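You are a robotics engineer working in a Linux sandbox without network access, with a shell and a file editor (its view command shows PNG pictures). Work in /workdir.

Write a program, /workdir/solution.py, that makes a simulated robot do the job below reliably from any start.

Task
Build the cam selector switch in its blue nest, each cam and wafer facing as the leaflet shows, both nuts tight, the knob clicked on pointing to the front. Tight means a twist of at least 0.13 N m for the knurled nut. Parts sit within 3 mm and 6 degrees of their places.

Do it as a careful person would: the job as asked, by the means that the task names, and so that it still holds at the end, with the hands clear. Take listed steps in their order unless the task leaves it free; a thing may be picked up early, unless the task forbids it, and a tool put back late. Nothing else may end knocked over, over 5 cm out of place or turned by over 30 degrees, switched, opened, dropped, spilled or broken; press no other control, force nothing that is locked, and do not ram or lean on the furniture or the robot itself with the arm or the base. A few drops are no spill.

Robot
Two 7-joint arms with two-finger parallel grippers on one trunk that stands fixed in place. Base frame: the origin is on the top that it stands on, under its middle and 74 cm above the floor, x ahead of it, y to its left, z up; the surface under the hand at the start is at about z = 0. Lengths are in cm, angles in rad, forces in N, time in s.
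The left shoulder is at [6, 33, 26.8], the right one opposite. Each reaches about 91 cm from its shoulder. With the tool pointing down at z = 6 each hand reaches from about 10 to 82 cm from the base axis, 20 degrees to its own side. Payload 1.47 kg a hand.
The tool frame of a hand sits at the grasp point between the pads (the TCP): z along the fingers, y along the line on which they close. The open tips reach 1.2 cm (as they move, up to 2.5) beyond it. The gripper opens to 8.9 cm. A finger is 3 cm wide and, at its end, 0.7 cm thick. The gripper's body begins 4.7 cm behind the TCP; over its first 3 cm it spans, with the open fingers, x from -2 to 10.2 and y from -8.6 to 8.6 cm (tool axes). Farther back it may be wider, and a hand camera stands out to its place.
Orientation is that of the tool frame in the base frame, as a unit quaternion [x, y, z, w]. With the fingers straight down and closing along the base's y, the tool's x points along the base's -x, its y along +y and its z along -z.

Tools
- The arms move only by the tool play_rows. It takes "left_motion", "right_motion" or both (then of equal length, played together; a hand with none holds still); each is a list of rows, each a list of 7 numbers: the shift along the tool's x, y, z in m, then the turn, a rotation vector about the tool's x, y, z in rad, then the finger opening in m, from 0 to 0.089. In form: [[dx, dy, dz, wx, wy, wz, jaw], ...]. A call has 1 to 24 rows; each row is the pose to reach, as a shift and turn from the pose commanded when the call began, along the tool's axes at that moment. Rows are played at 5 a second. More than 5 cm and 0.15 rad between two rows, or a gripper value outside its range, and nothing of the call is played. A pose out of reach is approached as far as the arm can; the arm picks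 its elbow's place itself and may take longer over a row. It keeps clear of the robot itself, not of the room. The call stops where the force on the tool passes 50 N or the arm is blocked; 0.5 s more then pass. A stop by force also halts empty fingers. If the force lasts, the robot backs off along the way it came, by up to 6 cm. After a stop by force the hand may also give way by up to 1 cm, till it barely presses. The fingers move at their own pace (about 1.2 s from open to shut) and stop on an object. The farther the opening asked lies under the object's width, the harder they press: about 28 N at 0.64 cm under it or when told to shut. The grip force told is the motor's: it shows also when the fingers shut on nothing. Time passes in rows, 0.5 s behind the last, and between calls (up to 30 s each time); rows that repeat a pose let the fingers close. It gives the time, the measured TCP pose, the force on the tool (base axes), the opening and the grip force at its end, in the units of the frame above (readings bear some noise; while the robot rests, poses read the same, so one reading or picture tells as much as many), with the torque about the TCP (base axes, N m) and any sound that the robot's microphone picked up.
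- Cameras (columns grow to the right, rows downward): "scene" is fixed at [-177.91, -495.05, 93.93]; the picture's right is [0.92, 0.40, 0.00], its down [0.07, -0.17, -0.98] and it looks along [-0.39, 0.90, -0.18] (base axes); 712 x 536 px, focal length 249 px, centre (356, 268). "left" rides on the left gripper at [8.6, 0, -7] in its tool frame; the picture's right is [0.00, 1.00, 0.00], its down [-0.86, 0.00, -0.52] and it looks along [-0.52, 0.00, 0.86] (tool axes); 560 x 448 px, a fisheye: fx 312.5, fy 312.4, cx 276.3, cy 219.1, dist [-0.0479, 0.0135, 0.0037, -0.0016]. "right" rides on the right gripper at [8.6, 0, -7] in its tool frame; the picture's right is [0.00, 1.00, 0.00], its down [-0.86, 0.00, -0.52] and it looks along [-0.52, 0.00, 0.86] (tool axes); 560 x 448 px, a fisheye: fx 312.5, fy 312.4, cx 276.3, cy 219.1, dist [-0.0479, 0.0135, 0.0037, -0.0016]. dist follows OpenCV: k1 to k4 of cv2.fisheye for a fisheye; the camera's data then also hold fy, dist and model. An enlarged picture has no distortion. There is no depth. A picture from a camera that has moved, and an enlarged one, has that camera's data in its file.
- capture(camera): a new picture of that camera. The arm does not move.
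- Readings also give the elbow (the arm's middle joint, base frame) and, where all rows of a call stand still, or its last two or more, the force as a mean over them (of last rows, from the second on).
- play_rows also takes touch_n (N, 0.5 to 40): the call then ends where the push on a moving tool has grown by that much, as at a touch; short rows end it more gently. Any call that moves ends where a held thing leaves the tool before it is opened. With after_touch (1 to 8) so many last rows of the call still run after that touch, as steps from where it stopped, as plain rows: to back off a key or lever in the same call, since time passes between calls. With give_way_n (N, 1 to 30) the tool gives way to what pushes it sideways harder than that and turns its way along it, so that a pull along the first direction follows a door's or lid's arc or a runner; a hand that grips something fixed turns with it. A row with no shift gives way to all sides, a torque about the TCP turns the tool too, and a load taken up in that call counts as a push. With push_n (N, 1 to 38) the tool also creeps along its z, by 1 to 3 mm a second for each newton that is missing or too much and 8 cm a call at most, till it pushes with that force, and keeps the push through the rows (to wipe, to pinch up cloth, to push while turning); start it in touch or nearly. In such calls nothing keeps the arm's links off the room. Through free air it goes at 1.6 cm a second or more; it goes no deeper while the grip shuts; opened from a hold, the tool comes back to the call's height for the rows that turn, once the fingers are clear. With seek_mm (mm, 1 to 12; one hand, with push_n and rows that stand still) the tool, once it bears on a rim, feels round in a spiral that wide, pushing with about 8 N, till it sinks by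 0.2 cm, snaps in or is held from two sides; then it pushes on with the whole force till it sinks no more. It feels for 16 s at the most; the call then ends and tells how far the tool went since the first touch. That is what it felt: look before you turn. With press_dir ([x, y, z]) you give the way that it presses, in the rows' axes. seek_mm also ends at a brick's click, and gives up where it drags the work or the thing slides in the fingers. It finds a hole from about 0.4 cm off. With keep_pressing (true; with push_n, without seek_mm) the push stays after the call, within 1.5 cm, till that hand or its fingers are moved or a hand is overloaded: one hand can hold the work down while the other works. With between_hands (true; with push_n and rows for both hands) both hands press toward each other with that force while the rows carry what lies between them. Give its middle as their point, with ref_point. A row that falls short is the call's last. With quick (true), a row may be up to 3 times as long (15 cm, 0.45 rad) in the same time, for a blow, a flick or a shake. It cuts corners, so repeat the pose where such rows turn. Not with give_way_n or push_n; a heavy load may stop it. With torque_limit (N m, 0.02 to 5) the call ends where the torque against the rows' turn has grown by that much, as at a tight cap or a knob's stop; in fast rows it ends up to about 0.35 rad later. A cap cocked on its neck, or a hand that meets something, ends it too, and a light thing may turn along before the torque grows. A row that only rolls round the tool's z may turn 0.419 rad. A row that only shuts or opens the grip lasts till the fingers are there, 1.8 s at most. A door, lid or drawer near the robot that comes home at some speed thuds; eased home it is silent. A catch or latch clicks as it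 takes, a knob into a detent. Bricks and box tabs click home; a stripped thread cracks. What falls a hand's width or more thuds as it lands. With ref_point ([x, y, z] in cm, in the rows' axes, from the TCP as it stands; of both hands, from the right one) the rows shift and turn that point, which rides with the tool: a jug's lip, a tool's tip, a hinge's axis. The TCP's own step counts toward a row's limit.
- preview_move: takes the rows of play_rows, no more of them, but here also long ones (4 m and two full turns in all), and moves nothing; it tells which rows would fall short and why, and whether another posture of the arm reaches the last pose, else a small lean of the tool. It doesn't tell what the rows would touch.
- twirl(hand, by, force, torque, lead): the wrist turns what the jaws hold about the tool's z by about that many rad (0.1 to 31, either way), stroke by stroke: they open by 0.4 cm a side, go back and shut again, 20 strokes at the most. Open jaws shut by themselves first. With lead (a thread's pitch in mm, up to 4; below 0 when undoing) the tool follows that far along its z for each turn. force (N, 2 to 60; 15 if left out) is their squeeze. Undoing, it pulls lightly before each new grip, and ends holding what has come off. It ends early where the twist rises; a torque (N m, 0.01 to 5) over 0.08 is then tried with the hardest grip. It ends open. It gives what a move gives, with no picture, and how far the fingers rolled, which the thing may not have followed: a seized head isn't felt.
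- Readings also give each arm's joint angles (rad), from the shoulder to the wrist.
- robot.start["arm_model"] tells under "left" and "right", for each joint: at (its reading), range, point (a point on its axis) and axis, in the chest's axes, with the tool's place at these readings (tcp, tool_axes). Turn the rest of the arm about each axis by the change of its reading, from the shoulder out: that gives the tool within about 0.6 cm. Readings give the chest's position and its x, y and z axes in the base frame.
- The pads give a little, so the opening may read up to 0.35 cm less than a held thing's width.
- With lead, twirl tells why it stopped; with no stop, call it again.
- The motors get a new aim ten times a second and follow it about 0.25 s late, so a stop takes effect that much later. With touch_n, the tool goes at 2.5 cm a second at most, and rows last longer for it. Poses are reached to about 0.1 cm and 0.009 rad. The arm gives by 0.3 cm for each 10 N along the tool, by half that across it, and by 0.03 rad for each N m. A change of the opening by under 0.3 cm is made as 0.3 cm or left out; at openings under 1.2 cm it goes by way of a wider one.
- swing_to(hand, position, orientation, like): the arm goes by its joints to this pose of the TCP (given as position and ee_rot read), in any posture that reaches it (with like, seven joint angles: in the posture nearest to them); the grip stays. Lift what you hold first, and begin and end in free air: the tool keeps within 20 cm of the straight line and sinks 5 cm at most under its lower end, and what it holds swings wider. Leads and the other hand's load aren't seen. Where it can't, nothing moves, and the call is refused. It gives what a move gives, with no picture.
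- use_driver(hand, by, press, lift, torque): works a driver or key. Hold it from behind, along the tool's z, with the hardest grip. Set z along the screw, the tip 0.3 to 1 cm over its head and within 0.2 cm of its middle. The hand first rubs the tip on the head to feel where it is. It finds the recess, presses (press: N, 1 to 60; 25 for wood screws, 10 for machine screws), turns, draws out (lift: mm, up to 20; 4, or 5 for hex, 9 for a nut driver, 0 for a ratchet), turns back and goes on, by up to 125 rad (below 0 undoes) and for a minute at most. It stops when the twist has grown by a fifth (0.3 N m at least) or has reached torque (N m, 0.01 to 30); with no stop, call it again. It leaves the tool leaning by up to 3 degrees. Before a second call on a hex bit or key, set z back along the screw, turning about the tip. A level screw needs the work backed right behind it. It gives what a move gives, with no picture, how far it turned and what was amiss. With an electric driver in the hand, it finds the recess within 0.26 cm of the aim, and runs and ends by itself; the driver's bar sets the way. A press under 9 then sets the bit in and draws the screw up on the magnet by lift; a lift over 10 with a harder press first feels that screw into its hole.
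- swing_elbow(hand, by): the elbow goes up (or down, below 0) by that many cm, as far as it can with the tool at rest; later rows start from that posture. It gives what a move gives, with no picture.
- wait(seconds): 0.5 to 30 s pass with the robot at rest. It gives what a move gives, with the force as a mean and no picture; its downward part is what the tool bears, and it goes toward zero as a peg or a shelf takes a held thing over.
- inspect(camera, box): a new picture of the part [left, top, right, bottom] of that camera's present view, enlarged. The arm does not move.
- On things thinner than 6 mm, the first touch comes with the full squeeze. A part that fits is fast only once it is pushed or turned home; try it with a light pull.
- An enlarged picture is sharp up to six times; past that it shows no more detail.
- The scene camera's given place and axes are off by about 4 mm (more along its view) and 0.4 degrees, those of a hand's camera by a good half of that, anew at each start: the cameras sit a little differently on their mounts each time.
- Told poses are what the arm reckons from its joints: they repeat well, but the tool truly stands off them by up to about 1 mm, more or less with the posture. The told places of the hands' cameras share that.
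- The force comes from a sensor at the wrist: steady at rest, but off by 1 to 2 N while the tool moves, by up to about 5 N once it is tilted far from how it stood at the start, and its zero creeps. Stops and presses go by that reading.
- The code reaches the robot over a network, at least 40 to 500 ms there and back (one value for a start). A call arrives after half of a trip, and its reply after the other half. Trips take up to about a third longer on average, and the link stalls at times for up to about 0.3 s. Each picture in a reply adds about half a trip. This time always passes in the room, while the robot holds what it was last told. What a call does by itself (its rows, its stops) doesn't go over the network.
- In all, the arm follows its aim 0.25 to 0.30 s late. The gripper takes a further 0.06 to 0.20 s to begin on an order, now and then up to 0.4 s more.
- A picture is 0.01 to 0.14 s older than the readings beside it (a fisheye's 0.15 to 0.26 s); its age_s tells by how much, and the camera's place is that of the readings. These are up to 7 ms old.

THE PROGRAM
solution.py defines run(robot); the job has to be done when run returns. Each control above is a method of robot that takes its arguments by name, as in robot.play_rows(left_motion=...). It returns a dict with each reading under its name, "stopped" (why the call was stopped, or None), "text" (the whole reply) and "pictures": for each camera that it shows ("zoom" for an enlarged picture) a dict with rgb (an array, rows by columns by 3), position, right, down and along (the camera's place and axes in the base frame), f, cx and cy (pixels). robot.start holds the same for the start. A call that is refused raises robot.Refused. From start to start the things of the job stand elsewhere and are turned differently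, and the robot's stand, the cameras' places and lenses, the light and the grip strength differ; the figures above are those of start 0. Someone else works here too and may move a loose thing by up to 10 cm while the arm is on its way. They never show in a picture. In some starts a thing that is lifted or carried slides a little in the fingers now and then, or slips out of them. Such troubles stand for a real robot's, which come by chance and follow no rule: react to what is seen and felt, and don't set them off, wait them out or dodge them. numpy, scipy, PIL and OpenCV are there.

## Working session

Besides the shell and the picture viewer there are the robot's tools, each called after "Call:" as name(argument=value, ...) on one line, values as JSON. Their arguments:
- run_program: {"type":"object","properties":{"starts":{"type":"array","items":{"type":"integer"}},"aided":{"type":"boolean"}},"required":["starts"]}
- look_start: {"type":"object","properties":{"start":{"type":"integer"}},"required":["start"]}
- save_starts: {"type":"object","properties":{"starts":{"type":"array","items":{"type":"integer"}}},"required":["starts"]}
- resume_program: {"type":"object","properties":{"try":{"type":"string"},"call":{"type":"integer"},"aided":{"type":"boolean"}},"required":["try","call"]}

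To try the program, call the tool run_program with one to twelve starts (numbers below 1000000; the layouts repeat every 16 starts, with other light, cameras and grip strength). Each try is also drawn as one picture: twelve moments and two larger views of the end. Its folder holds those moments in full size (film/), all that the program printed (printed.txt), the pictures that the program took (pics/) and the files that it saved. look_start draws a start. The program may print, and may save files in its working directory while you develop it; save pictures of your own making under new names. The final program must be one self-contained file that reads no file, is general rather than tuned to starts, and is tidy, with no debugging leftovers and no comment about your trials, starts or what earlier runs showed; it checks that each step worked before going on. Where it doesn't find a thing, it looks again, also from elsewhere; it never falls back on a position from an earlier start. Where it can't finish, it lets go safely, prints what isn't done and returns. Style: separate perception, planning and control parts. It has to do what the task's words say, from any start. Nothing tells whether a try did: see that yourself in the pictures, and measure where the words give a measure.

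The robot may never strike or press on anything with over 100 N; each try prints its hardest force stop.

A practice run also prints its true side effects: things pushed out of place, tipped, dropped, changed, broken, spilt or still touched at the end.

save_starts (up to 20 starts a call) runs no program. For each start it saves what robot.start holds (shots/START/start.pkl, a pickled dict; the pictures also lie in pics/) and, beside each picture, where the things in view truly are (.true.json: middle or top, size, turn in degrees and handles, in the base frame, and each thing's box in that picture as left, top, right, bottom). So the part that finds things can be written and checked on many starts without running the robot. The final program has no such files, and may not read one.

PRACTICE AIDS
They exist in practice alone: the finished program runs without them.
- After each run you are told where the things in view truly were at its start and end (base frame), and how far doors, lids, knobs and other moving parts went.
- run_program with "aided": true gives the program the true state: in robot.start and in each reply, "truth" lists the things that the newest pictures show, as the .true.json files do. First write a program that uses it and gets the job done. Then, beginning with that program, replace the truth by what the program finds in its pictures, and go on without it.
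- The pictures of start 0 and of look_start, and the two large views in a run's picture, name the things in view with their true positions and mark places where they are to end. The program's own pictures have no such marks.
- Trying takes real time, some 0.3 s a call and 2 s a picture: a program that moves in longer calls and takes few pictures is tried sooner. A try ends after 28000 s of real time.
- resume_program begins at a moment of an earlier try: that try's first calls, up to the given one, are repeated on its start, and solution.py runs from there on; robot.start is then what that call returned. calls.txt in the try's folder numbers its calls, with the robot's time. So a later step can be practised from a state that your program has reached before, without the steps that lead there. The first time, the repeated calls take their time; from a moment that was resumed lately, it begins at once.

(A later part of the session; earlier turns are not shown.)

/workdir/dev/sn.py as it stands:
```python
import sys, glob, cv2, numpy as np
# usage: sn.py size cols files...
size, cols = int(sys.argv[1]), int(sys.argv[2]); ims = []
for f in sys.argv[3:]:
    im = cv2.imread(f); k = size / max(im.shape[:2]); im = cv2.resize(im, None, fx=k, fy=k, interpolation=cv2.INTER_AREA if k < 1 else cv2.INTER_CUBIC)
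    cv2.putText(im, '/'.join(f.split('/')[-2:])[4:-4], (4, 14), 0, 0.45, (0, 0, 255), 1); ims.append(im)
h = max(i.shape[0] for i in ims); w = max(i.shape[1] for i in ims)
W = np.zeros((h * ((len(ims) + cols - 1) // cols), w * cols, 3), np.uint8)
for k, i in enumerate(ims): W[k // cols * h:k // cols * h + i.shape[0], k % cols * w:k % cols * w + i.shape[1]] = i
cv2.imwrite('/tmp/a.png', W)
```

Call:
run_program(starts=[96,97,98,99,100,101,102,103])

```text
start 96: the program ran to its end; ended at 1205 s after 673 calls; force stops 0; side effects: none; picture: runs/050_start96/film.png
truly, at the start (base frame, cm): oven thermostat middle [14.8, -2.4, 5.1], turned -31.0 degrees; red switch cam middle [31.9, -17.7, 0.5], turned 26.0 degrees; contact wafer middle [15.1, 20.1, 0.5], turned -85.0 degrees; yellow switch cam middle [35.0, -32.6, 0.5], turned -46.0 degrees; contact wafer middle [41.6, 20.5, 0.5], turned -60.0 degrees; blue switch cam middle [19.3, -32.1, 0.5], turned -85.0 degrees; contact wafer middle [25.4, 42.2, 0.5], turned -139.0 degrees; green switch cam middle [30.4, -26.4, 0.5], turned -168.0 degrees; contact wafer middle [44.8, 40.4, 0.5], turned -109.0 degrees; selector front plate middle [29.9, 13.3, 0.7], turned 180.0 degrees; knurled nut middle [21.5, -13.0, 0.6], turned -128.0 degrees; knurled nut middle [44.2, -19.5, 0.6], turned -96.0 degrees; selector knob middle [25.1, -43.4, 1.0], turned 48.0 degrees; selector switch leaflet middle [60.2, -8.8, 13.3], turned -90.0 degrees
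truly, at the end (base frame, cm): oven thermostat middle [30.7, -3.0, 6.3], turned -92.0 degrees; red switch cam middle [30.2, -3.0, 4.6], turned 178.0 degrees; contact wafer middle [30.0, -3.0, 5.7], turned -92.0 degrees; yellow switch cam middle [30.5, -2.6, 5.7], turned 88.0 degrees; contact wafer middle [30.0, -3.0, 4.6], turned -92.0 degrees; blue switch cam middle [30.9, -3.0, 6.7], turned -2.0 degrees; contact wafer middle [30.0, -2.9, 6.8], turned -92.0 degrees; green switch cam middle [30.5, -3.3, 7.8], turned -91.0 degrees; contact wafer middle [30.0, -3.0, 7.9], turned -93.0 degrees; selector front plate middle [30.5, -3.0, 9.2], turned 88.0 degrees; knurled nut middle [30.6, 0.3, 9.3], turned -53.0 degrees; knurled nut middle [30.4, -6.3, 9.3], turned -31.0 degrees; selector knob middle [30.5, -3.0, 11.1], turned -92.0 degrees
DBG base seated 163 s
DBG red cam seated 221 s
DBG wafer seated 263 s
DBG yellow cam seated 308 s
Trying again: the wafer is not where it was seen.
DBG found wafer [19.801 13.934  0.66 ] tilt 1
DBG slipped wafer [24.660 6.830 15.500 | yaw 93.08 tilt 0.08 0.08] t 377
Trying again: the wafer slipped out of the fingers.
DBG found wafer [23.268  7.95   0.714] tilt 4
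DBG wafer seated 451 s
DBG slipped blue cam [33.500 -13.770 8.570 | yaw -46.01 tilt -0.26 -0.02] t 517
Trying again: the blue cam slipped out of the fingers.
DBG found blue cam [ 34.719 -15.014   0.584] tilt 0
DBG slid blue cam [-0.049 -0.025 -0.01  -0.001  0.007  0.069] 0.96
DBG blue cam seated 588 s
DBG wafer seated 634 s
DBG slid green cam [ 0.017  0.009 -0.024  0.001  0.001 -0.095] 1.00
DBG green cam seated 674 s
DBG wafer seated 714 s
DBG plate seated 751 s
DBG tight 6 [0.17 0.18 0.2  0.21]
DBG nut seated 870 s
DBG tight 16 [0.17 0.17 0.19 0.19]
DBG nut seated 1005 s
DBG slipped knob [28.520 -16.440 10.320 | yaw -113.71 tilt 4.37 10.62] t 1035
Trying again: the knob slipped out of the fingers.
DBG found knob [ 21.844 -25.316   1.006] tilt 179
DBG slipped knob [32.550 -28.550 6.710 | yaw -54.60 tilt 30.79 -42.53] t 1102
Trying again: the knob slipped out of the fingers.
DBG found knob [ 32.244 -30.326   1.091] tilt 0
DBG pressed [-5.4  6.3 20. ] True
DBG knob seated 1199 s
The switch is built.

start 97: the program ran to its end; ended at 1091 s after 681 calls; force stops 1, the hardest at 64 N; side effects: none; picture: runs/050_start97/film.png
truly, at the start (base frame, cm): oven thermostat middle [13.9, -7.8, 5.1], turned -141.0 degrees; red switch cam middle [20.7, -24.2, 0.5], turned -13.0 degrees; contact wafer middle [24.0, 7.6, 0.5], turned -95.0 degrees; yellow switch cam middle [33.4, -43.8, 0.5], turned 171.0 degrees; contact wafer middle [34.2, 6.3, 0.5], turned -101.0 degrees; blue switch cam middle [13.2, -45.5, 0.5], turned -79.0 degrees; contact wafer middle [22.1, 20.2, 0.5], turned -113.0 degrees; green switch cam middle [27.5, -41.1, 0.5], turned 52.0 degrees; contact wafer middle [37.3, 23.2, 0.5], turned -82.0 degrees; selector front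 plate middle [42.4, -16.9, 0.7], turned -68.0 degrees; knurled nut middle [34.4, -25.7, 0.6], turned -108.0 degrees; knurled nut middle [26.4, -35.1, 0.6], turned -128.0 degrees; selector knob middle [41.0, -53.7, 1.0], turned -118.0 degrees; selector switch leaflet middle [59.8, -20.7, 13.3], turned -94.0 degrees
truly, at the end (base frame, cm): oven thermostat middle [30.7, -13.0, 6.3], turned -92.0 degrees; red switch cam middle [30.1, -13.0, 4.6], turned 179.0 degrees; contact wafer middle [30.0, -13.0, 5.7], turned -92.0 degrees; yellow switch cam middle [30.5, -12.6, 5.7], turned 88.0 degrees; contact wafer middle [30.0, -13.0, 4.6], turned -92.0 degrees; contact wafer middle [30.0, -13.0, 6.8], turned -92.0 degrees; green switch cam middle [30.5, -13.3, 7.8], turned -92.0 degrees; contact wafer middle [30.0, -12.9, 7.9], turned -93.0 degrees; selector front plate middle [30.5, -13.0, 9.2], turned -92.0 degrees; knurled nut middle [30.6, -9.7, 9.3], turned -37.0 degrees; knurled nut middle [30.4, -16.3, 9.3], turned -56.0 degrees; selector knob middle [30.5, -13.0, 11.1], turned -92.0 degrees
DBG slipped base [30.470 -13.000 13.950 | yaw -89.84 tilt -0.24 0.08] t 122
Trying again: the base is not at its seat.
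DBG found base [14.264 -8.958  5.145] tilt 0
DBG base seated 189 s
DBG red cam seated 269 s
Trying again: the wafer is not where it was seen.
DBG found wafer [41.642  4.013  0.576] tilt 0
DBG wafer seated 341 s
DBG slipped yellow cam [30.630 -14.750 15.650 | yaw 65.00 tilt 0.10 0.06] t 367
Trying again: the yellow cam slipped out of the fingers.
DBG found yellow cam [ 32.317 -43.496   0.585] tilt 0
DBG yellow cam seated 521 s
DBG wafer seated 556 s
Trying again: the blue cam is out of reach.
DBG found blue cam [ 13.155 -45.475   0.577] tilt 0
DBG blue cam seated 653 s
DBG wafer seated 686 s
DBG green cam seated 718 s
DBG wafer seated 754 s
DBG slid plate [ 0.003  0.009 -0.315 -0.    -0.003 -0.   ] 0.98
DBG plate seated 784 s
DBG tight 11 [0.17 0.18 0.2  0.2 ]
DBG nut seated 898 s
DBG caught nut 0.92 [0. 0.]
DBG caught nut 1.00 [-0.09  0.  ]
DBG tight 8 [0.14 0.17 0.19 0.2 ]
DBG nut seated 1038 s
DBG pressed [-7.5 -2.7 17.9] True
DBG knob seated 1085 s
The switch is built.

start 98: the program ran to its end; ended at 1041 s after 544 calls; force stops 0; side effects: none; picture: runs/050_start98/film.png
truly, at the start (base frame, cm): oven thermostat middle [30.6, -2.1, 5.1], turned 80.0 degrees; red switch cam middle [15.1, -32.4, 0.5], turned -84.0 degrees; contact wafer middle [13.4, 4.2, 0.5], turned -171.0 degrees; yellow switch cam middle [37.8, -41.3, 0.5], turned 5.0 degrees; contact wafer middle [32.7, 11.6, 0.5], turned -114.0 degrees; blue switch cam middle [17.0, -38.4, 0.5], turned -56.0 degrees; contact wafer middle [18.8, 19.9, 0.5], turned -107.0 degrees; green switch cam middle [19.9, -44.0, 0.5], turned -82.0 degrees; contact wafer middle [51.3, 22.1, 0.5], turned -49.0 degrees; selector front plate middle [14.4, -17.0, 0.7], turned -105.0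 degrees; knurled nut middle [42.7, -26.8, 0.6], turned -58.0 degrees; knurled nut middle [35.9, -33.6, 0.6], turned -64.0 degrees; selector knob middle [18.3, -62.0, 1.0], turned 64.0 degrees; selector switch leaflet middle [60.1, -24.7, 13.3], turned -92.0 degrees
truly, at the end (base frame, cm): oven thermostat middle [30.7, -18.0, 6.3], turned -92.0 degrees; red switch cam middle [30.2, -18.0, 4.6], turned 178.0 degrees; contact wafer middle [30.0, -18.0, 4.6], turned -92.0 degrees; yellow switch cam middle [30.5, -17.6, 5.7], turned 88.0 degrees; contact wafer middle [30.0, -18.0, 5.7], turned -92.0 degrees; blue switch cam middle [30.9, -18.0, 6.7], turned -2.0 degrees; contact wafer middle [30.0, -17.9, 6.8], turned -92.0 degrees; contact wafer middle [30.0, -18.0, 7.9], turned -92.0 degrees; selector front plate middle [30.5, -18.0, 9.2], turned -92.0 degrees; knurled nut middle [30.6, -14.7, 9.3], turned -72.0 degrees; knurled nut middle [30.4, -21.3, 9.3], turned 2.0 degrees; selector knob middle [30.5, -18.0, 11.1], turned -92.0 degrees
DBG base seated 171 s
DBG red cam seated 274 s
DBG wafer seated 318 s
DBG yellow cam seated 358 s
DBG wafer seated 401 s
DBG blue cam seated 473 s
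DBG wafer seated 515 s
DBG green cam seated 586 s
DBG wafer seated 637 s
DBG plate seated 680 s
DBG tight 8 [0.15 0.16 0.19 0.21]
DBG nut seated 825 s
DBG tight 14 [0.18 0.18 0.19 0.2 ]
DBG nut seated 969 s
DBG pressed [-6.3 -3.8 17.5] True
DBG knob seated 1032 s
The switch is built.

start 99: the program ran to its end; ended at 1065 s after 644 calls; force stops 0; side effects: none; picture: runs/050_start99/film.png
truly, at the start (base frame, cm): oven thermostat middle [18.5, -6.3, 5.1], turned 55.0 degrees; red switch cam middle [14.4, -28.1, 0.5], turned -38.0 degrees; contact wafer middle [19.1, 6.0, 0.5], turned 117.0 degrees; yellow switch cam middle [40.5, -43.1, 0.5], turned -36.0 degrees; contact wafer middle [30.8, 10.0, 0.5], turned -102.0 degrees; blue switch cam middle [14.8, -35.6, 0.5], turned 83.0 degrees; green switch cam middle [22.3, -39.0, 0.5], turned 104.0 degrees; contact wafer middle [53.4, 22.7, 0.5], turned -120.0 degrees; selector front plate middle [36.4, -2.7, 1.3], turned 83.0 degrees; knurled nut middle [21.7, -24.2, 0.6], turned -91.0 degrees; knurled nut middle [29.6, -32.0, 0.6], turned -127.0 degrees; selector knob middle [41.4, -49.9, 1.0], turned 76.0 degrees; selector switch leaflet middle [59.2, -23.2, 13.3], turned -84.0 degrees
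truly, at the end (base frame, cm): oven thermostat middle [30.7, -13.0, 6.3], turned -92.0 degrees; red switch cam middle [30.2, -12.9, 4.6], turned 179.0 degrees; contact wafer middle [30.0, -12.9, 4.6], turned -92.0 degrees; yellow switch cam middle [30.5, -12.6, 5.7], turned 88.0 degrees; contact wafer middle [30.0, -12.9, 5.7], turned -92.0 degrees; contact wafer middle [30.0, -13.0, 7.9], turned -92.0 degrees; green switch cam middle [30.5, -13.3, 7.8], turned -92.0 degrees; contact wafer middle [30.0, -12.9, 6.8], turned -92.0 degrees; selector front plate middle [30.5, -13.0, 9.2], turned 88.0 degrees; knurled nut middle [30.4, -16.3, 9.3], turned -27.0 degrees; knurled nut middle [30.6, -9.7, 9.3], turned -57.0 degrees; selector knob middle [30.5, -13.0, 11.1], turned -92.0 degrees
DBG base seated 150 s
DBG red cam seated 237 s
DBG wafer seated 279 s
DBG yellow cam seated 314 s
DBG wafer seated 351 s
Trying again: the blue cam is not where it was seen.
DBG found blue cam [ 35.653 -44.125   0.532] tilt 0
DBG blue cam seated 457 s
DBG wafer seated 502 s
DBG green cam seated 570 s
DBG wafer seated 637 s
DBG plate seated 671 s
DBG tight 9 [0.16 0.17 0.2  0.21]
DBG nut seated 799 s
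DBG caught nut 0.93 [0. 0.]
DBG caught nut 0.94 [-0.09  0.  ]
DBG tight 9 [0.16 0.17 0.19 0.19]
DBG nut seated 951 s
DBG slipped knob [38.550 -40.160 6.250 | yaw -152.34 tilt -0.06 -0.25] t 972
Trying again: the knob slipped out of the fingers.
DBG found knob [ 39.862 -44.697   1.044] tilt 0
DBG pressed [-6.4 -6.7 25. ] True
DBG knob seated 1056 s
The switch is built.

start 100: the program ran to its end; ended at 918 s after 592 calls; force stops 0; side effects: none; picture: runs/050_start100/film.png
truly, at the start (base frame, cm): oven thermostat middle [18.5, -7.3, 5.1], turned 49.0 degrees; red switch cam middle [15.1, -34.3, 0.5], turned 107.0 degrees; contact wafer middle [19.0, 8.9, 0.5], turned 58.0 degrees; yellow switch cam middle [33.5, -54.6, 0.5], turned -5.0 degrees; contact wafer middle [41.7, 5.7, 0.5], turned -79.0 degrees; blue switch cam middle [20.3, -48.8, 0.5], turned 145.0 degrees; contact wafer middle [21.9, 24.6, 0.5], turned -114.0 degrees; green switch cam middle [19.8, -32.1, 0.5], turned 102.0 degrees; contact wafer middle [36.9, 27.6, 0.5], turned -62.0 degrees; selector front plate middle [27.4, -26.1, 1.9], turned 50.0 degrees; knurled nut middle [36.3, -29.0, 0.6], turned 74.0 degrees; knurled nut middle [30.5, -36.1, 0.6], turned 133.0 degrees; selector knob middle [23.8, -55.5, 1.0], turned -108.0 degrees; selector switch leaflet middle [56.4, -30.6, 13.3], turned -105.0 degrees
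truly, at the end (base frame, cm): oven thermostat middle [30.7, -18.0, 6.3], turned -92.0 degrees; contact wafer middle [30.0, -18.0, 5.7], turned -92.0 degrees; yellow switch cam middle [30.5, -17.6, 5.7], turned 89.0 degrees; contact wafer middle [30.0, -18.0, 4.6], turned -92.0 degrees; blue switch cam middle [30.8, -18.0, 6.7], turned -2.0 degrees; contact wafer middle [30.0, -18.0, 6.8], turned -92.0 degrees; green switch cam middle [30.5, -18.3, 7.8], turned -92.0 degrees; contact wafer middle [30.0, -18.0, 7.9], turned -92.0 degrees; selector front plate middle [30.4, -18.0, 9.2], turned 88.0 degrees; knurled nut middle [30.6, -14.7, 9.3], turned 144.0 degrees; knurled nut middle [30.4, -21.3, 9.3], turned 111.0 degrees; selector knob middle [30.5, -18.0, 11.1], turned -91.0 degrees
DBG base seated 140 s
DBG slid red cam [ 0.227 -0.037  0.033  0.032  0.021  0.16 ] 1.00
DBG red cam seated 223 s
DBG wafer seated 260 s
DBG yellow cam seated 294 s
DBG wafer seated 331 s
DBG blue cam seated 373 s
DBG wafer seated 410 s
DBG green cam seated 484 s
DBG wafer seated 519 s
DBG slipped plate [28.150 -27.400 11.710 | yaw 125.22 tilt 6.72 -11.05] t 549
Trying again: the plate slipped out of the fingers.
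DBG found plate [ 25.855 -26.512   1.5  ] tilt 13
DBG plate seated 623 s
DBG tight 8 [0.15 0.17 0.2  0.21]
DBG nut seated 737 s
DBG tight 7 [0.17 0.17 0.19 0.21]
DBG nut seated 851 s
DBG high carry knob
DBG pressed [-11.7  -5.3  27.9] True
DBG knob seated 911 s
The switch is built.

start 101: the program ran to its end; ended at 863 s after 539 calls; force stops 0; side effects: none; picture: runs/050_start101/film.png
truly, at the start (base frame, cm): oven thermostat middle [46.8, 19.5, 5.1], turned 132.0 degrees; red switch cam middle [15.9, -30.1, 0.5], turned -68.0 degrees; contact wafer middle [19.7, 12.2, 0.5], turned -113.0 degrees; yellow switch cam middle [24.8, -28.3, 0.5], turned -40.0 degrees; contact wafer middle [34.4, 25.0, 0.5], turned -101.0 degrees; blue switch cam middle [11.7, -23.9, 0.5], turned -137.0 degrees; contact wafer middle [25.8, 37.2, 0.5], turned -101.0 degrees; green switch cam middle [29.4, -22.6, 0.5], turned 37.0 degrees; contact wafer middle [45.6, 36.1, 0.5], turned -123.0 degrees; selector front plate middle [38.8, -33.6, 0.7], turned 73.0 degrees; knurled nut middle [36.8, -13.4, 0.6], turned 35.0 degrees; knurled nut middle [41.2, -10.8, 0.6], turned -121.0 degrees; selector knob middle [38.7, -42.3, 1.0], turned 46.0 degrees; selector switch leaflet middle [56.8, -13.1, 13.3], turned -88.0 degrees
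truly, at the end (base frame, cm): oven thermostat middle [30.7, -3.0, 6.3], turned -92.0 degrees; red switch cam middle [30.2, -3.0, 4.6], turned 178.0 degrees; contact wafer middle [30.0, -2.9, 4.6], turned -92.0 degrees; yellow switch cam middle [30.5, -2.6, 5.7], turned 88.0 degrees; contact wafer middle [30.0, -3.0, 5.7], turned -92.0 degrees; blue switch cam middle [30.8, -3.0, 6.7], turned -2.0 degrees; contact wafer middle [30.0, -2.9, 7.9], turned -92.0 degrees; green switch cam middle [30.5, -3.3, 7.8], turned -92.0 degrees; contact wafer middle [30.0, -2.9, 6.8], turned -92.0 degrees; selector front plate middle [30.5, -3.0, 9.2], turned 88.0 degrees; knurled nut middle [30.6, 0.3, 9.3], turned -76.0 degrees; knurled nut middle [30.4, -6.3, 9.3], turned 38.0 degrees; selector knob middle [30.5, -3.0, 11.1], turned -92.0 degrees
DBG base seated 137 s
DBG red cam seated 216 s
DBG wafer seated 262 s
DBG yellow cam seated 306 s
DBG wafer seated 342 s
DBG blue cam seated 404 s
DBG wafer seated 442 s
DBG green cam seated 474 s
DBG wafer seated 531 s
DBG plate seated 572 s
DBG tight 5 [0.15 0.18 0.19 0.24]
DBG nut seated 686 s
DBG tight 7 [0.16 0.18 0.2  0.2 ]
DBG nut seated 801 s
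DBG pressed [-6.5 -8.6 27.9] True
DBG knob seated 856 s
The switch is built.

start 102: the program ran to its end; ended at 1188 s after 599 calls; force stops 0; side effects: none; picture: runs/050_start102/film.png
truly, at the start (base frame, cm): oven thermostat middle [27.5, 6.0, 5.1], turned -99.0 degrees; contact wafer middle [12.1, 19.9, 0.5], turned -82.0 degrees; yellow switch cam middle [29.0, -41.5, 0.5], turned -95.0 degrees; contact wafer middle [26.2, 20.6, 0.5], turned -94.0 degrees; blue switch cam middle [19.5, -38.0, 0.5], turned -74.0 degrees; contact wafer middle [23.9, 31.4, 0.5], turned -83.0 degrees; green switch cam middle [21.0, -19.1, 0.5], turned -7.0 degrees; contact wafer middle [38.2, 33.7, 0.5], turned -62.0 degrees; selector front plate middle [11.3, -5.8, 0.7], turned 99.0 degrees; knurled nut middle [37.4, -10.1, 0.6], turned -76.0 degrees; knurled nut middle [33.2, -27.3, 0.6], turned -66.0 degrees; selector knob middle [16.2, -47.4, 1.0], turned -110.0 degrees; selector switch leaflet middle [52.7, -5.2, 13.3], turned -85.0 degrees
truly, at the end (base frame, cm): oven thermostat middle [25.7, -8.0, 6.3], turned -92.0 degrees; red switch cam middle [25.2, -7.9, 4.6], turned 178.0 degrees; contact wafer middle [25.0, -8.0, 5.7], turned -92.0 degrees; yellow switch cam middle [25.5, -7.6, 5.7], turned 88.0 degrees; contact wafer middle [25.0, -8.0, 4.6], turned -92.0 degrees; blue switch cam middle [25.8, -8.0, 6.7], turned -2.0 degrees; contact wafer middle [25.0, -7.9, 6.8], turned -92.0 degrees; green switch cam middle [25.5, -8.4, 7.8], turned -92.0 degrees; contact wafer middle [25.0, -8.0, 7.9], turned -92.0 degrees; selector front plate middle [25.5, -8.0, 9.2], turned 88.0 degrees; knurled nut middle [25.6, -4.7, 9.3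], turned -93.0 degrees; knurled nut middle [25.4, -11.3, 9.3], turned 1.0 degrees; selector knob middle [25.5, -8.0, 11.1], turned -93.0 degrees
DBG base seated 170 s
Trying again: the right arm did not get to the red cam.
DBG slid red cam [ 0.346 -0.096  0.127 -0.041  0.03  -0.119] 1.00
DBG slid red cam [-0.006  0.065 -0.014 -0.031  0.005 -0.157] 1.00
DBG red cam seated 290 s
DBG wafer seated 335 s
DBG yellow cam seated 381 s
Trying again: the wafer is not where it was seen.
DBG found wafer [21.7   24.65   0.575] tilt 0
DBG wafer seated 485 s
DBG blue cam seated 559 s
DBG wafer seated 602 s
DBG green cam seated 704 s
DBG wafer seated 752 s
DBG plate seated 796 s
DBG tight 11 [0.15 0.16 0.2  0.21]
DBG nut seated 934 s
DBG tight 10 [0.17 0.18 0.21 0.23]
DBG nut seated 1079 s
DBG pressed [-4.3 -4.1 22.2] True
DBG knob seated 1180 s
The switch is built.

start 103: the program ran to its end; ended at 972 s after 507 calls; force stops 0; side effects: none; picture: runs/050_start103/film.png
truly, at the start (base frame, cm): oven thermostat middle [27.3, -1.2, 5.1], turned -120.0 degrees; red switch cam middle [19.0, -43.6, 0.5], turned -69.0 degrees; contact wafer middle [15.7, 3.9, 0.5], turned -93.0 degrees; yellow switch cam middle [36.5, -53.3, 0.5], turned -49.0 degrees; contact wafer middle [40.1, 6.7, 0.5], turned 1.0 degrees; blue switch cam middle [20.1, -50.6, 0.5], turned -66.0 degrees; contact wafer middle [27.6, 13.6, 0.5], turned -124.0 degrees; green switch cam middle [42.7, -41.2, 0.5], turned 45.0 degrees; contact wafer middle [43.4, 18.9, 0.5], turned -122.0 degrees; selector front plate middle [18.6, -59.2, 0.7], turned 52.0 degrees; knurled nut middle [30.5, -35.0, 0.6], turned -98.0 degrees; knurled nut middle [34.9, -33.1, 0.6], turned -69.0 degrees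; selector knob middle [35.3, -64.6, 1.0], turned 151.0 degrees; selector switch leaflet middle [58.1, -20.7, 13.3], turned -86.0 degrees
truly, at the end (base frame, cm): oven thermostat middle [30.7, -18.0, 6.3], turned -92.0 degrees; contact wafer middle [30.0, -18.0, 4.6], turned -92.0 degrees; yellow switch cam middle [30.5, -17.6, 5.7], turned 88.0 degrees; contact wafer middle [30.0, -17.9, 5.7], turned -92.0 degrees; contact wafer middle [30.0, -17.9, 6.8], turned -92.0 degrees; green switch cam middle [30.5, -18.3, 7.8], turned -91.0 degrees; contact wafer middle [30.0, -18.0, 7.9], turned -92.0 degrees; selector front plate middle [30.5, -18.0, 9.2], turned 88.0 degrees; knurled nut middle [30.4, -21.3, 9.3], turned 149.0 degrees; knurled nut middle [30.6, -14.7, 9.3], turned -14.0 degrees; selector knob middle [30.5, -18.0, 11.1], turned -92.0 degrees
DBG base seated 170 s
DBG red cam seated 274 s
DBG wafer seated 318 s
DBG yellow cam seated 359 s
DBG wafer seated 404 s
DBG blue cam seated 446 s
DBG wafer seated 489 s
DBG green cam seated 530 s
DBG wafer seated 572 s
DBG plate seated 615 s
DBG tight 20 [0.17 0.17 0.2  0.21]
DBG nut seated 770 s
DBG tight 3 [0.15 0.19 0.21]
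DBG nut seated 900 s
DBG pressed [-4.4 -5.9 19.9] True
DBG knob seated 963 s
The switch is built.
```

```bash
cd /workdir; cp -r dev/src dev/src_v5; grep -n -m1 -A40 'PICK base' runs/050_start97/log.txt | cut -c1-250; grep -n -B12 -A8 'passed 50\|the force on the tool reached\|passes' runs/050_start97/log.txt | cut -c1-250 | head -60
```

```text
84:PICK base left [13.782 -7.715 -0.064 | yaw -140.12 tilt 0.00 0.00] hold [0.000 0.000 10.067 | yaw 0.00 tilt 0.00 0.00] lean 0.0 cost 1.2
85-     l t 108.0 [30.410 -12.990 20.030 | yaw -153.76 tilt -0.11 -0.03] miss [-0.018 -0.058 -0.03 ] F [ 0.1  0.1 -0.4] Mz -0.01 gap 8.88 
86-     l t 110.1 [30.420 -13.010 20.030 | yaw -153.76 tilt -0.11 -0.03] miss [-0.018 -0.036 -0.03 ] F [ 0.2  0.1 -0.3] Mz -0.01 gap 2.04 
87-     swing [ 1.181 -0.153  0.194  2.289  0.035  1.003  2.05 ] off 0.03
88-     l t 111.5 [13.720 -7.690 20.040 | yaw -140.27 tilt -0.15 0.07] miss [-0.032 -0.059 -0.04 ] F [ 0.3 -0.1  0.1] Mz -0.01 gap 2.04 
89-     l t 113.0 [13.780 -7.710 13.510 | yaw -140.38 tilt 0.00 0.00] miss [ 0.001 -0.005 -0.006] F [ 0.  -0.1 -0.1] Mz 0.0 gap 2.04 
90-  lying [13.784 -7.758 0.043 | yaw -140.39 tilt 0.00 0.00] share 0.96
91-     snap s001_pick
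92-     l t 114.2 [13.790 -7.810 12.570 | yaw -140.38 tilt 0.04 -0.11] miss [-0.029  0.043  0.041] F [0.4 0.  0. ] Mz 0.0 gap 2.04 
93-     l t 116.6 [13.740 -7.720 10.090 | yaw -140.38 tilt 0.00 0.00] miss [-0.01  -0.058  0.021] F [ 0.2  0.1 -0.1] Mz -0.01 gap 2.04 
94-     l t 118.2 [13.730 -7.720 10.070 | yaw -140.38 tilt 0.00 0.00] miss [-0.017 -0.064  0.041] F [0.4 0.4 0. ] Mz 0.0 gap 0.6 
95-     l t 119.8 [13.750 -7.810 12.300 | yaw -140.38 tilt 0.15 -0.07] miss [-0.059  0.018  0.811] F [ 0.2  0.1 -0.3] Mz -0.01 gap 0.72 stopped in row 5 (left hand): the force on the tool passed its limit at 64 N (the readings are from after the stop
96-     l t 122.5 [30.470 -13.000 13.950 | yaw -89.84 tilt -0.24 0.08] miss [-0.006 -0.008 -0.023] F [ 0.2 -0.1  0.2] Mz 0.0 gap 0.0 
97-     l t 123.3 [30.440 -12.960 14.910 | yaw -89.84 tilt -0.24 0.08] miss [ 0.034 -0.038 -0.01 ] F [ 0.2  0.1 -0.2] Mz -0.01 gap 0.0 
98-     l t 125.7 [30.450 -12.980 14.900 | yaw -89.84 tilt -0.24 0.08] miss [ 0.014 -0.028 -0.   ] F [ 0.3  0.  -0.1] Mz -0.01 gap 8.84 
99-  seated share 0.16 [ 0.103  0.421  0.107 -0.004 -0.003 -0.005]
100-     snap s002_seat
101-TROUBLE the base is not at its seat
102-     l t 127.0 [30.400 -12.950 20.030 | yaw -89.84 tilt -0.24 0.08] miss [ 0.044 -0.078 -0.03 ] F [ 0.3  0.  -0.1] Mz -0.01 gap 8.84 
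103-     l t 127.8 [30.420 -12.950 20.040 | yaw -89.84 tilt -0.16 -0.00] miss [ 0.044 -0.058 -0.04 ] F [ 0.3  0.  -0.1] Mz -0.01 gap 8.84 
104-     swing [ 0.708  0.171  0.401  1.727 -0.07   1.258  0.95 ] off 0.05
105-     l t 130.7 [30.900 -13.070 27.050 | yaw 169.79 tilt 0.01 0.11] miss [-0.001 -0.007 -0.05 ] F [ 0.1  0.1 -0.1] Mz -0.01 gap 8.84 
106-     l t 131.4 [30.880 -13.080 27.040 | yaw 169.90 tilt 0.01 0.11] miss [-0.019  0.006 -0.04 ] F [ 0.2  0.1 -0.1] Mz -0.01 gap 8.84 
107-     swing [ 0.708  0.171  0.401  1.727 -0.07   1.258 -0.85 ] off 0.09
108-     l t 134.4 [30.860 -13.080 27.030 | yaw 66.90 tilt 0.10 0.06] miss [ 0.018  0.035 -0.03 ] F [0.1 0.1 0. ] Mz -0.01 gap 8.84 
109-     l t 135.2 [30.860 -13.070 27.040 | yaw 67.00 tilt 0.10 0.06] miss [ 0.009  0.039 -0.04 ] F [0.2 0.  0.1] Mz 0.0 gap 8.84 
110-   still there wafer [24.560 7.549 -0.058 | yaw -95.07 tilt 0.00 0.00] 0.98
111-   still there wafer [34.659 6.188 -0.159 | yaw -100.58 tilt 0.00 0.00] 0.96
112-   still there plate [42.366 -16.923 0.048 | yaw 112.23 tilt 0.00 0.00] 0.90
113-   still there red cam [20.269 -24.176 0.017 | yaw -13.89 tilt 0.00 0.00] 0.99
114-   still there yellow cam [33.716 -43.760 0.028 | yaw 170.38 tilt 0.00 0.00] 0.95
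115-   still there green cam [27.294 -41.347 0.020 | yaw 53.32 tilt 0.00 0.00] 0.97
116-   still there nut [26.331 -35.082 0.010 | yaw 0.00 tilt 0.00 0.00] 0.99
117-   still there nut [34.533 -25.720 -0.013 | yaw 0.00 tilt 0.00 0.00] 1.00
118-   candidate base 0.45 0.95 [13.700 -8.321 0.031 | yaw -140.42 tilt 0.00 0.00]
119-  spots ['[14.242 -8.976 0.000 | yaw 0.00 tilt 0.00 0.00]'] []
120-     snap s003_around
121-     snap s004_around
122-     snap s005_around
123-     swing [ 0.581  0.09   0.685  2.041 -0.067  1.032  0.05 ] off 0.02
124-     l t 139.2 [21.270 -12.770 20.020 | yaw 108.55 tilt 0.03 -0.16] miss [ 0.001 -0.004 -0.02 ] F [ 0.3  0.1 -0.1] Mz -0.01 gap 8.84 
```

```bash
cd /workdir; grep -h -o 'stopped.*' runs/050_start*/log.txt | sed 's/[0-9.]\+/N/g' | cut -c1-150 | sort | uniq -c; grep -n -A45 'PICK yellow' runs/050_start97/log.txt | cut -c1-230 | head -40
```

```text
      4 stopped in row N (left hand): the force on the tool changed by as much as was asked; the commanded pose now lies on the row's line, as far along as th
      1 stopped in row N (left hand): the force on the tool passed its limit at N N (the readings are from after the stop); the commanded pose is now the meas
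      1 stopped in row N (left hand): the held thing left the tool; the commanded pose is now the measured one
      5 stopped in row N (left hand): the torque grew by the amount asked; the commanded pose is now the measured one
     27 stopped in row N (right hand): the force on the tool changed by as much as was asked; the commanded pose now lies on the row's line, as far along as t
      8 stopped in row N (right hand): the held thing left the tool; the commanded pose is now the measured one
      1 stopped in row N (right hand): the held thing left the tool; the commanded pose is now the measured one heard: thud
     11 stopped in row N (right hand): the torque grew by the amount asked; the commanded pose is now the measured one
273:PICK yellow cam right [33.716 -43.760 0.028 | yaw 170.38 tilt 0.00 0.00] hold [0.000 0.000 2.894 | yaw -30.00 tilt 0.00 0.00] lean 0.0 cost 3.2
274-     r t 344.1 [15.770 -89.830 25.800 | yaw 99.98 tilt -0.16 -0.01] miss [0.026 0.031 0.064] F [ 0.   0.1 -0.7] Mz 0.01 gap 3.36 
275-     l t 345.1 [30.490 -13.070 19.970 | yaw 90.32 tilt 0.08 0.08] miss [0.022 0.047 0.03 ] F [-0.2  0.1 -0.4] Mz 0.0 gap 8.88 
276-     swing [-0.    -0.45   0.     2.3    0.     1.292 -0.414] off 0.01
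277-     l t 346.7 [40.560 33.030 28.850 | yaw 156.21 tilt -0.09 0.14] miss [-0.087  0.006 -0.042] F [-0.4 -0.6 -0.2] Mz -0.01 gap 8.88 
278-     swing [-1.4    0.35   0.     1.5    0.     1.292  0.   ] off 0.05
279-     l t 349.8 [15.910 89.750 25.840 | yaw -99.90 tilt 0.06 -0.25] miss [-0.029  0.12   0.024] F [-0.2  0.  -0.3] Mz -0.02 gap 8.88 
280-     swing [-0.412 -0.581  0.038  2.648  0.024  1.074  0.3  ] off 0.01
281-     r t 352.0 [33.750 -43.690 20.030 | yaw 140.27 tilt -0.07 0.15] miss [-0.019 -0.075 -0.03 ] F [ 0.2  0.3 -0.7] Mz 0.0 gap 3.36 
282-     r t 353.9 [33.700 -43.780 6.420 | yaw 140.23 tilt 0.00 0.00] miss [0.    0.026 0.002] F [ 0.3  0.  -0.9] Mz 0.0 gap 3.36 
283-  lying [33.735 -43.825 -0.009 | yaw 171.11 tilt 0.00 0.00] share 1.00
284-     snap s026_pick
285-     r t 355.0 [33.730 -43.770 5.370 | yaw 141.10 tilt -0.11 0.04] miss [-0.039 -0.04   0.015] F [ 0.   0.4 -0.6] Mz 0.01 gap 3.36 
286-     r t 357.4 [33.760 -43.800 2.890 | yaw 141.10 tilt -0.11 0.04] miss [ 0.004 -0.036 -0.005] F [ 0.   0.2 -0.3] Mz 0.0 gap 3.36 
287-     r t 358.8 [33.750 -43.800 2.880 | yaw 141.10 tilt -0.11 0.04] miss [-0.004 -0.029  0.005] F [-0.1  0.4 -0.3] Mz 0.0 gap 2.28 
288-     r t 360.5 [33.710 -43.850 5.850 | yaw 141.10 tilt -0.11 0.04] miss [-0.004  0.035  0.035] F [ 0.1  0.4 -0.7] Mz 0.0 gap 2.28 
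289-     r t 364.2 [30.620 -14.750 15.650 | yaw 65.00 tilt 0.19 0.12] miss [ 1.436 -0.949  0.124] F [ 0.1  0.3 -0.8] Mz 0.0 gap 0.0 stopped in row 16 (right hand): the held thing left the tool; the commanded pose is now the measur
290-     r t 366.6 [30.630 -14.750 15.650 | yaw 65.00 tilt 0.10 0.06] miss [-0.004 -0.009 -0.   ] F [ 0.1  0.3 -0.6] Mz 0.0 gap 0.0 
291-TROUBLE the yellow cam slipped out of the fingers
292-     r t 367.6 [30.590 -14.770 19.970 | yaw 65.00 tilt 0.10 0.06] miss [0.045 0.028 0.03 ] F [ 0.2  0.5 -0.7] Mz -0.01 gap 0.0 
293-     r t 369.6 [30.590 -14.740 19.970 | yaw 65.00 tilt 0.10 0.06] miss [0.018 0.041 0.03 ] F [ 0.1  0.6 -0.5] Mz 0.0 gap 8.88 
294-     swing [ 0.638 -0.592 -0.     2.453 -0.     1.281 -0.9  ] off 0.01
295-     r t 374.0 [30.610 -14.770 26.970 | yaw -91.94 tilt 0.01 0.32] miss [-0.019 -0.013  0.03 ] F [-0.1  0.4 -0.6] Mz 0.0 gap 8.88 
296-     r t 374.8 [30.610 -14.770 26.970 | yaw -91.94 tilt 0.09 0.24] miss [-0.019 -0.013  0.03 ] F [ 0.1  0.3 -0.5] Mz 0.0 gap 8.88 
297-     swing [ 0.638 -0.592 -0.     2.453 -0.     1.281  0.9  ] off 0.0
298-     r t 377.8 [30.600 -14.800 27.020 | yaw 165.05 tilt 0.24 0.08] miss [-0.01   0.053 -0.02 ] F [ 0.   0.2 -0.8] Mz 0.0 gap 8.88 
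299-     r t 378.6 [30.600 -14.800 27.010 | yaw 165.05 tilt 0.24 0.08] miss [-0.01   0.053 -0.01 ] F [ 0.1  0.2 -0.6] Mz 0.0 gap 8.88 
300-   still there wafer [24.560 7.549 -0.058 | yaw -95.07 tilt 0.00 0.00] 0.94
301-   still there plate [42.366 -16.923 0.048 | yaw 112.23 tilt 0.00 0.00] 0.92
302-   still there green cam [27.294 -41.347 0.020 | yaw 53.32 tilt 0.00 0.00] 0.95
303-   still there nut [26.331 -35.082 0.010 | yaw 0.00 tilt 0.00 0.00] 0.95
304-   still there nut [34.533 -25.720 -0.013 | yaw 0.00 tilt 0.00 0.00] 1.00
305-  spots [] []
306-     snap s027_around
307-     snap s028_around
308-     snap s029_around
309-     swing [ 0.684 -0.351  0.     2.477  0.     1.016  0.   ] off 0.01
310-     r t 381.4 [33.690 -10.480 19.970 | yaw -140.48 tilt -0.19 0.18] miss [0.048 0.058 0.03 ] F [ 0.2  0.5 -0.5] Mz 0.0 gap 8.88 
311-     r t 382.2 [33.690 -10.490 20.000 | yaw -140.59 tilt -0.15 0.07] miss [0.042 0.066 0.   ] F [ 0.2  0.5 -0.4] Mz -0.01 gap 8.88 
312-     swing [ 0.769 -0.577  0.029  2.645  0.018  1.073 -2.   ] off 0.02
```

```bash
cd /workdir; grep -n -E ' 11[5-9]\.| 12[0-3]\.' runs/050_start97/calls.txt | cut -c1-260 | head; head -3 runs/050_start97/calls.txt | cut -c1-300; grep -l 'passed its limit' runs/*/log.txt; grep -h -B1 'passed its limit' runs/0[2-4]*/log.txt | cut -c1-220 | head -30; python3 dev/sn.py 450 3 runs/050_start97/s001_pick.jpg runs/050_start97/s003_around.jpg runs/050_start97/s006_examine.jpg
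```

```text
79:79 116.6 s play_rows
80:80 118.2 s play_rows
81:81 118.3 s preview_move
82:82 119.8 s play_rows
83:83 120.0 s preview_move
84:84 122.5 s play_rows
85:85 123.3 s play_rows
1 1.0 s play_rows
2 3.9 s swing_to
3 6.9 s swing_to
runs/027_start66/log.txt
runs/050_start97/log.txt
     r t 427.7 [-5.010 -55.530 19.940 | yaw 49.01 tilt -18.04 -20.43] miss [-0.014  0.011  0.076] F [-0.3  1.4 -1.5] Mz -0.08 gap 2.29 
     r t 429.8 [-0.390 -50.170 6.980 | yaw 49.21 tilt -18.10 -21.22] miss [-0.011  0.005 -0.905] F [0.6 1.8 0.6] Mz -0.07 gap 3.24 stopped in row 7 (right hand): the force on the tool passed its limit at 50 N (the readin
```

View /tmp/a.png

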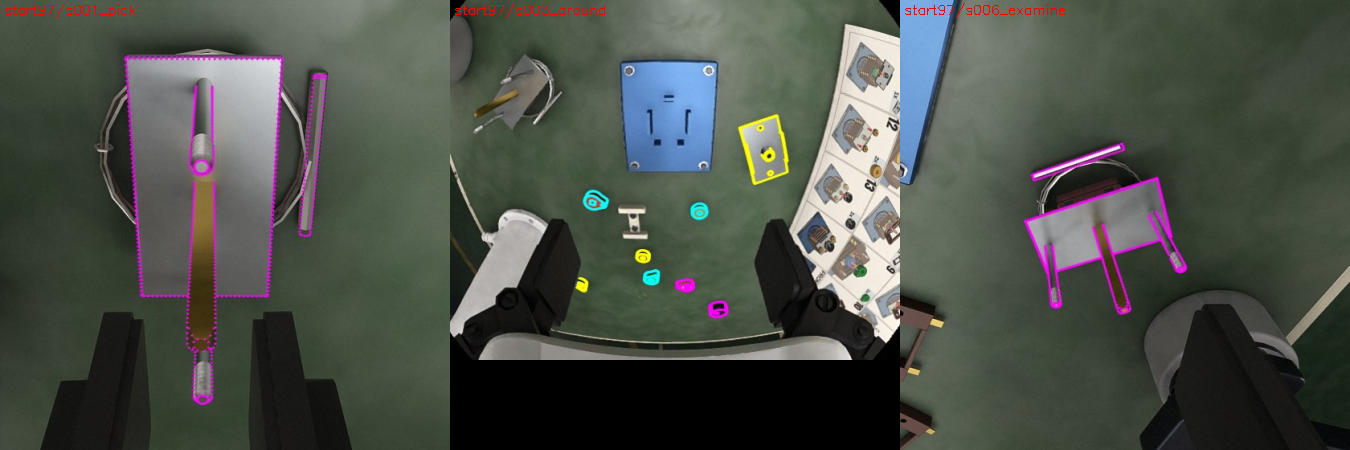

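```bash
cd /workdir; cat dev/src/*.py | grep -v DBG > /tmp/final.py; awk 'length > 120 {print FILENAME": "FNR": "length": "$0}' /tmp/final.py; python3 - <<'EOF'
import ast, re, collections
s = open('/tmp/final.py').read(); t = ast.parse(s)
words = collections.Counter(re.findall(r'[A-Za-z_][A-Za-z_0-9]*', s))
for n in ast.walk(t):
    names = []
    if isinstance(n, (ast.FunctionDef, ast.ClassDef)): names = [n.name]
    if isinstance(n, ast.FunctionDef): 
        body = ast.unparse(n)
        for a in n.args.args:
            if len(re.findall(r'\b%s\b' % a.arg, body)) < 2 and a.arg != 'self': print('unused arg', n.name, a.arg)
        st = {x.id for x in ast.walk(n) if isinstance(x, ast.Name) and isinstance(x.ctx, ast.Store)}
        ld = {x.id for x in ast.walk(n) if isinstance(x, ast.Name) and isinstance(x.ctx, ast.Load)}
        if st - ld - {'_'}: print('unused local', n.name, st - ld)
    if isinstance(n, ast.Name) and isinstance(n.ctx, ast.Store): names = [n.id]
    if isinstance(n, ast.Attribute) and isinstance(n.ctx, ast.Store): names = [n.attr]
    for x in names:
        if words[x] < 2: print('unused', x)
at = collections.Counter(n.attr for n in ast.walk(t) if isinstance(n, ast.Attribute) and isinstance(n.ctx, ast.Load))
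print({n.attr for n in ast.walk(t) if isinstance(n, ast.Attribute) and isinstance(n.ctx, ast.Store) and not at[n.attr]}, at['deviations'])
EOF
wc /tmp/final.py
```

```text
/tmp/final.py: 509: 121:     values, deviations, share = fit_edges(views, lambda six, i: (picture.pose, change(six) @ group[i][1]), spread, reach)
/tmp/final.py: 527: 121:     """Edge normals, with rows as the first axis, as complex numbers of twice their angle; of length 1 at clear edges."""
/tmp/final.py: 724: 122:             self.peaks[kind] = [(score, pose, *name_by_tint(kind, chart.tint(pose, look.spots))) for score, pose in peaks]
/tmp/final.py: 784: 125:         edges = edge_directions(cv2.warpAffine(smooth, np.c_[fine * np.eye(2), 1 - fine * self.corner], (3 * self.size,) * 2,
/tmp/final.py: 821: 123:                 total += view.scores((shape.points[shown] - shape.middle) @ turn.T, shape.tangents[shown] @ turn.T)[lookup]
/tmp/final.py: 1234: 126:             hold = axes @ level(0, middle, height) @ DOWN @ frame(rotation=rot_y(-lean)) @ level(-shift, 0, -tip_reach(width))
/tmp/final.py: 1288: 124:         gaps = [(self._distance(tool, thing), thing) for thing, gap in zip(things, rough) if gap < thing.shape.extent + 1.5]
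/tmp/final.py: 1330: 125:     for closing, cost in [(side * closing, cost) for closing, cost in closings for side in SIDES if abs(closing @ up) < 0.6]:
/tmp/final.py: 1712: 125:         for arm in sorted(self.arms, key=lambda arm: abs(apart(frame(arm.kinematics.shoulder), spot) - 40) + 8 * arm.parked):
/tmp/final.py: 1973: 124:         fit = fit_pose([picture], part.shape, target, (0.1, 0.1, 0.3, 0.01, 0.01, 0.08 * (part.kind != "nut")), 0.5, others)
set() 0
  2149  12637 106335 /tmp/final.py
```

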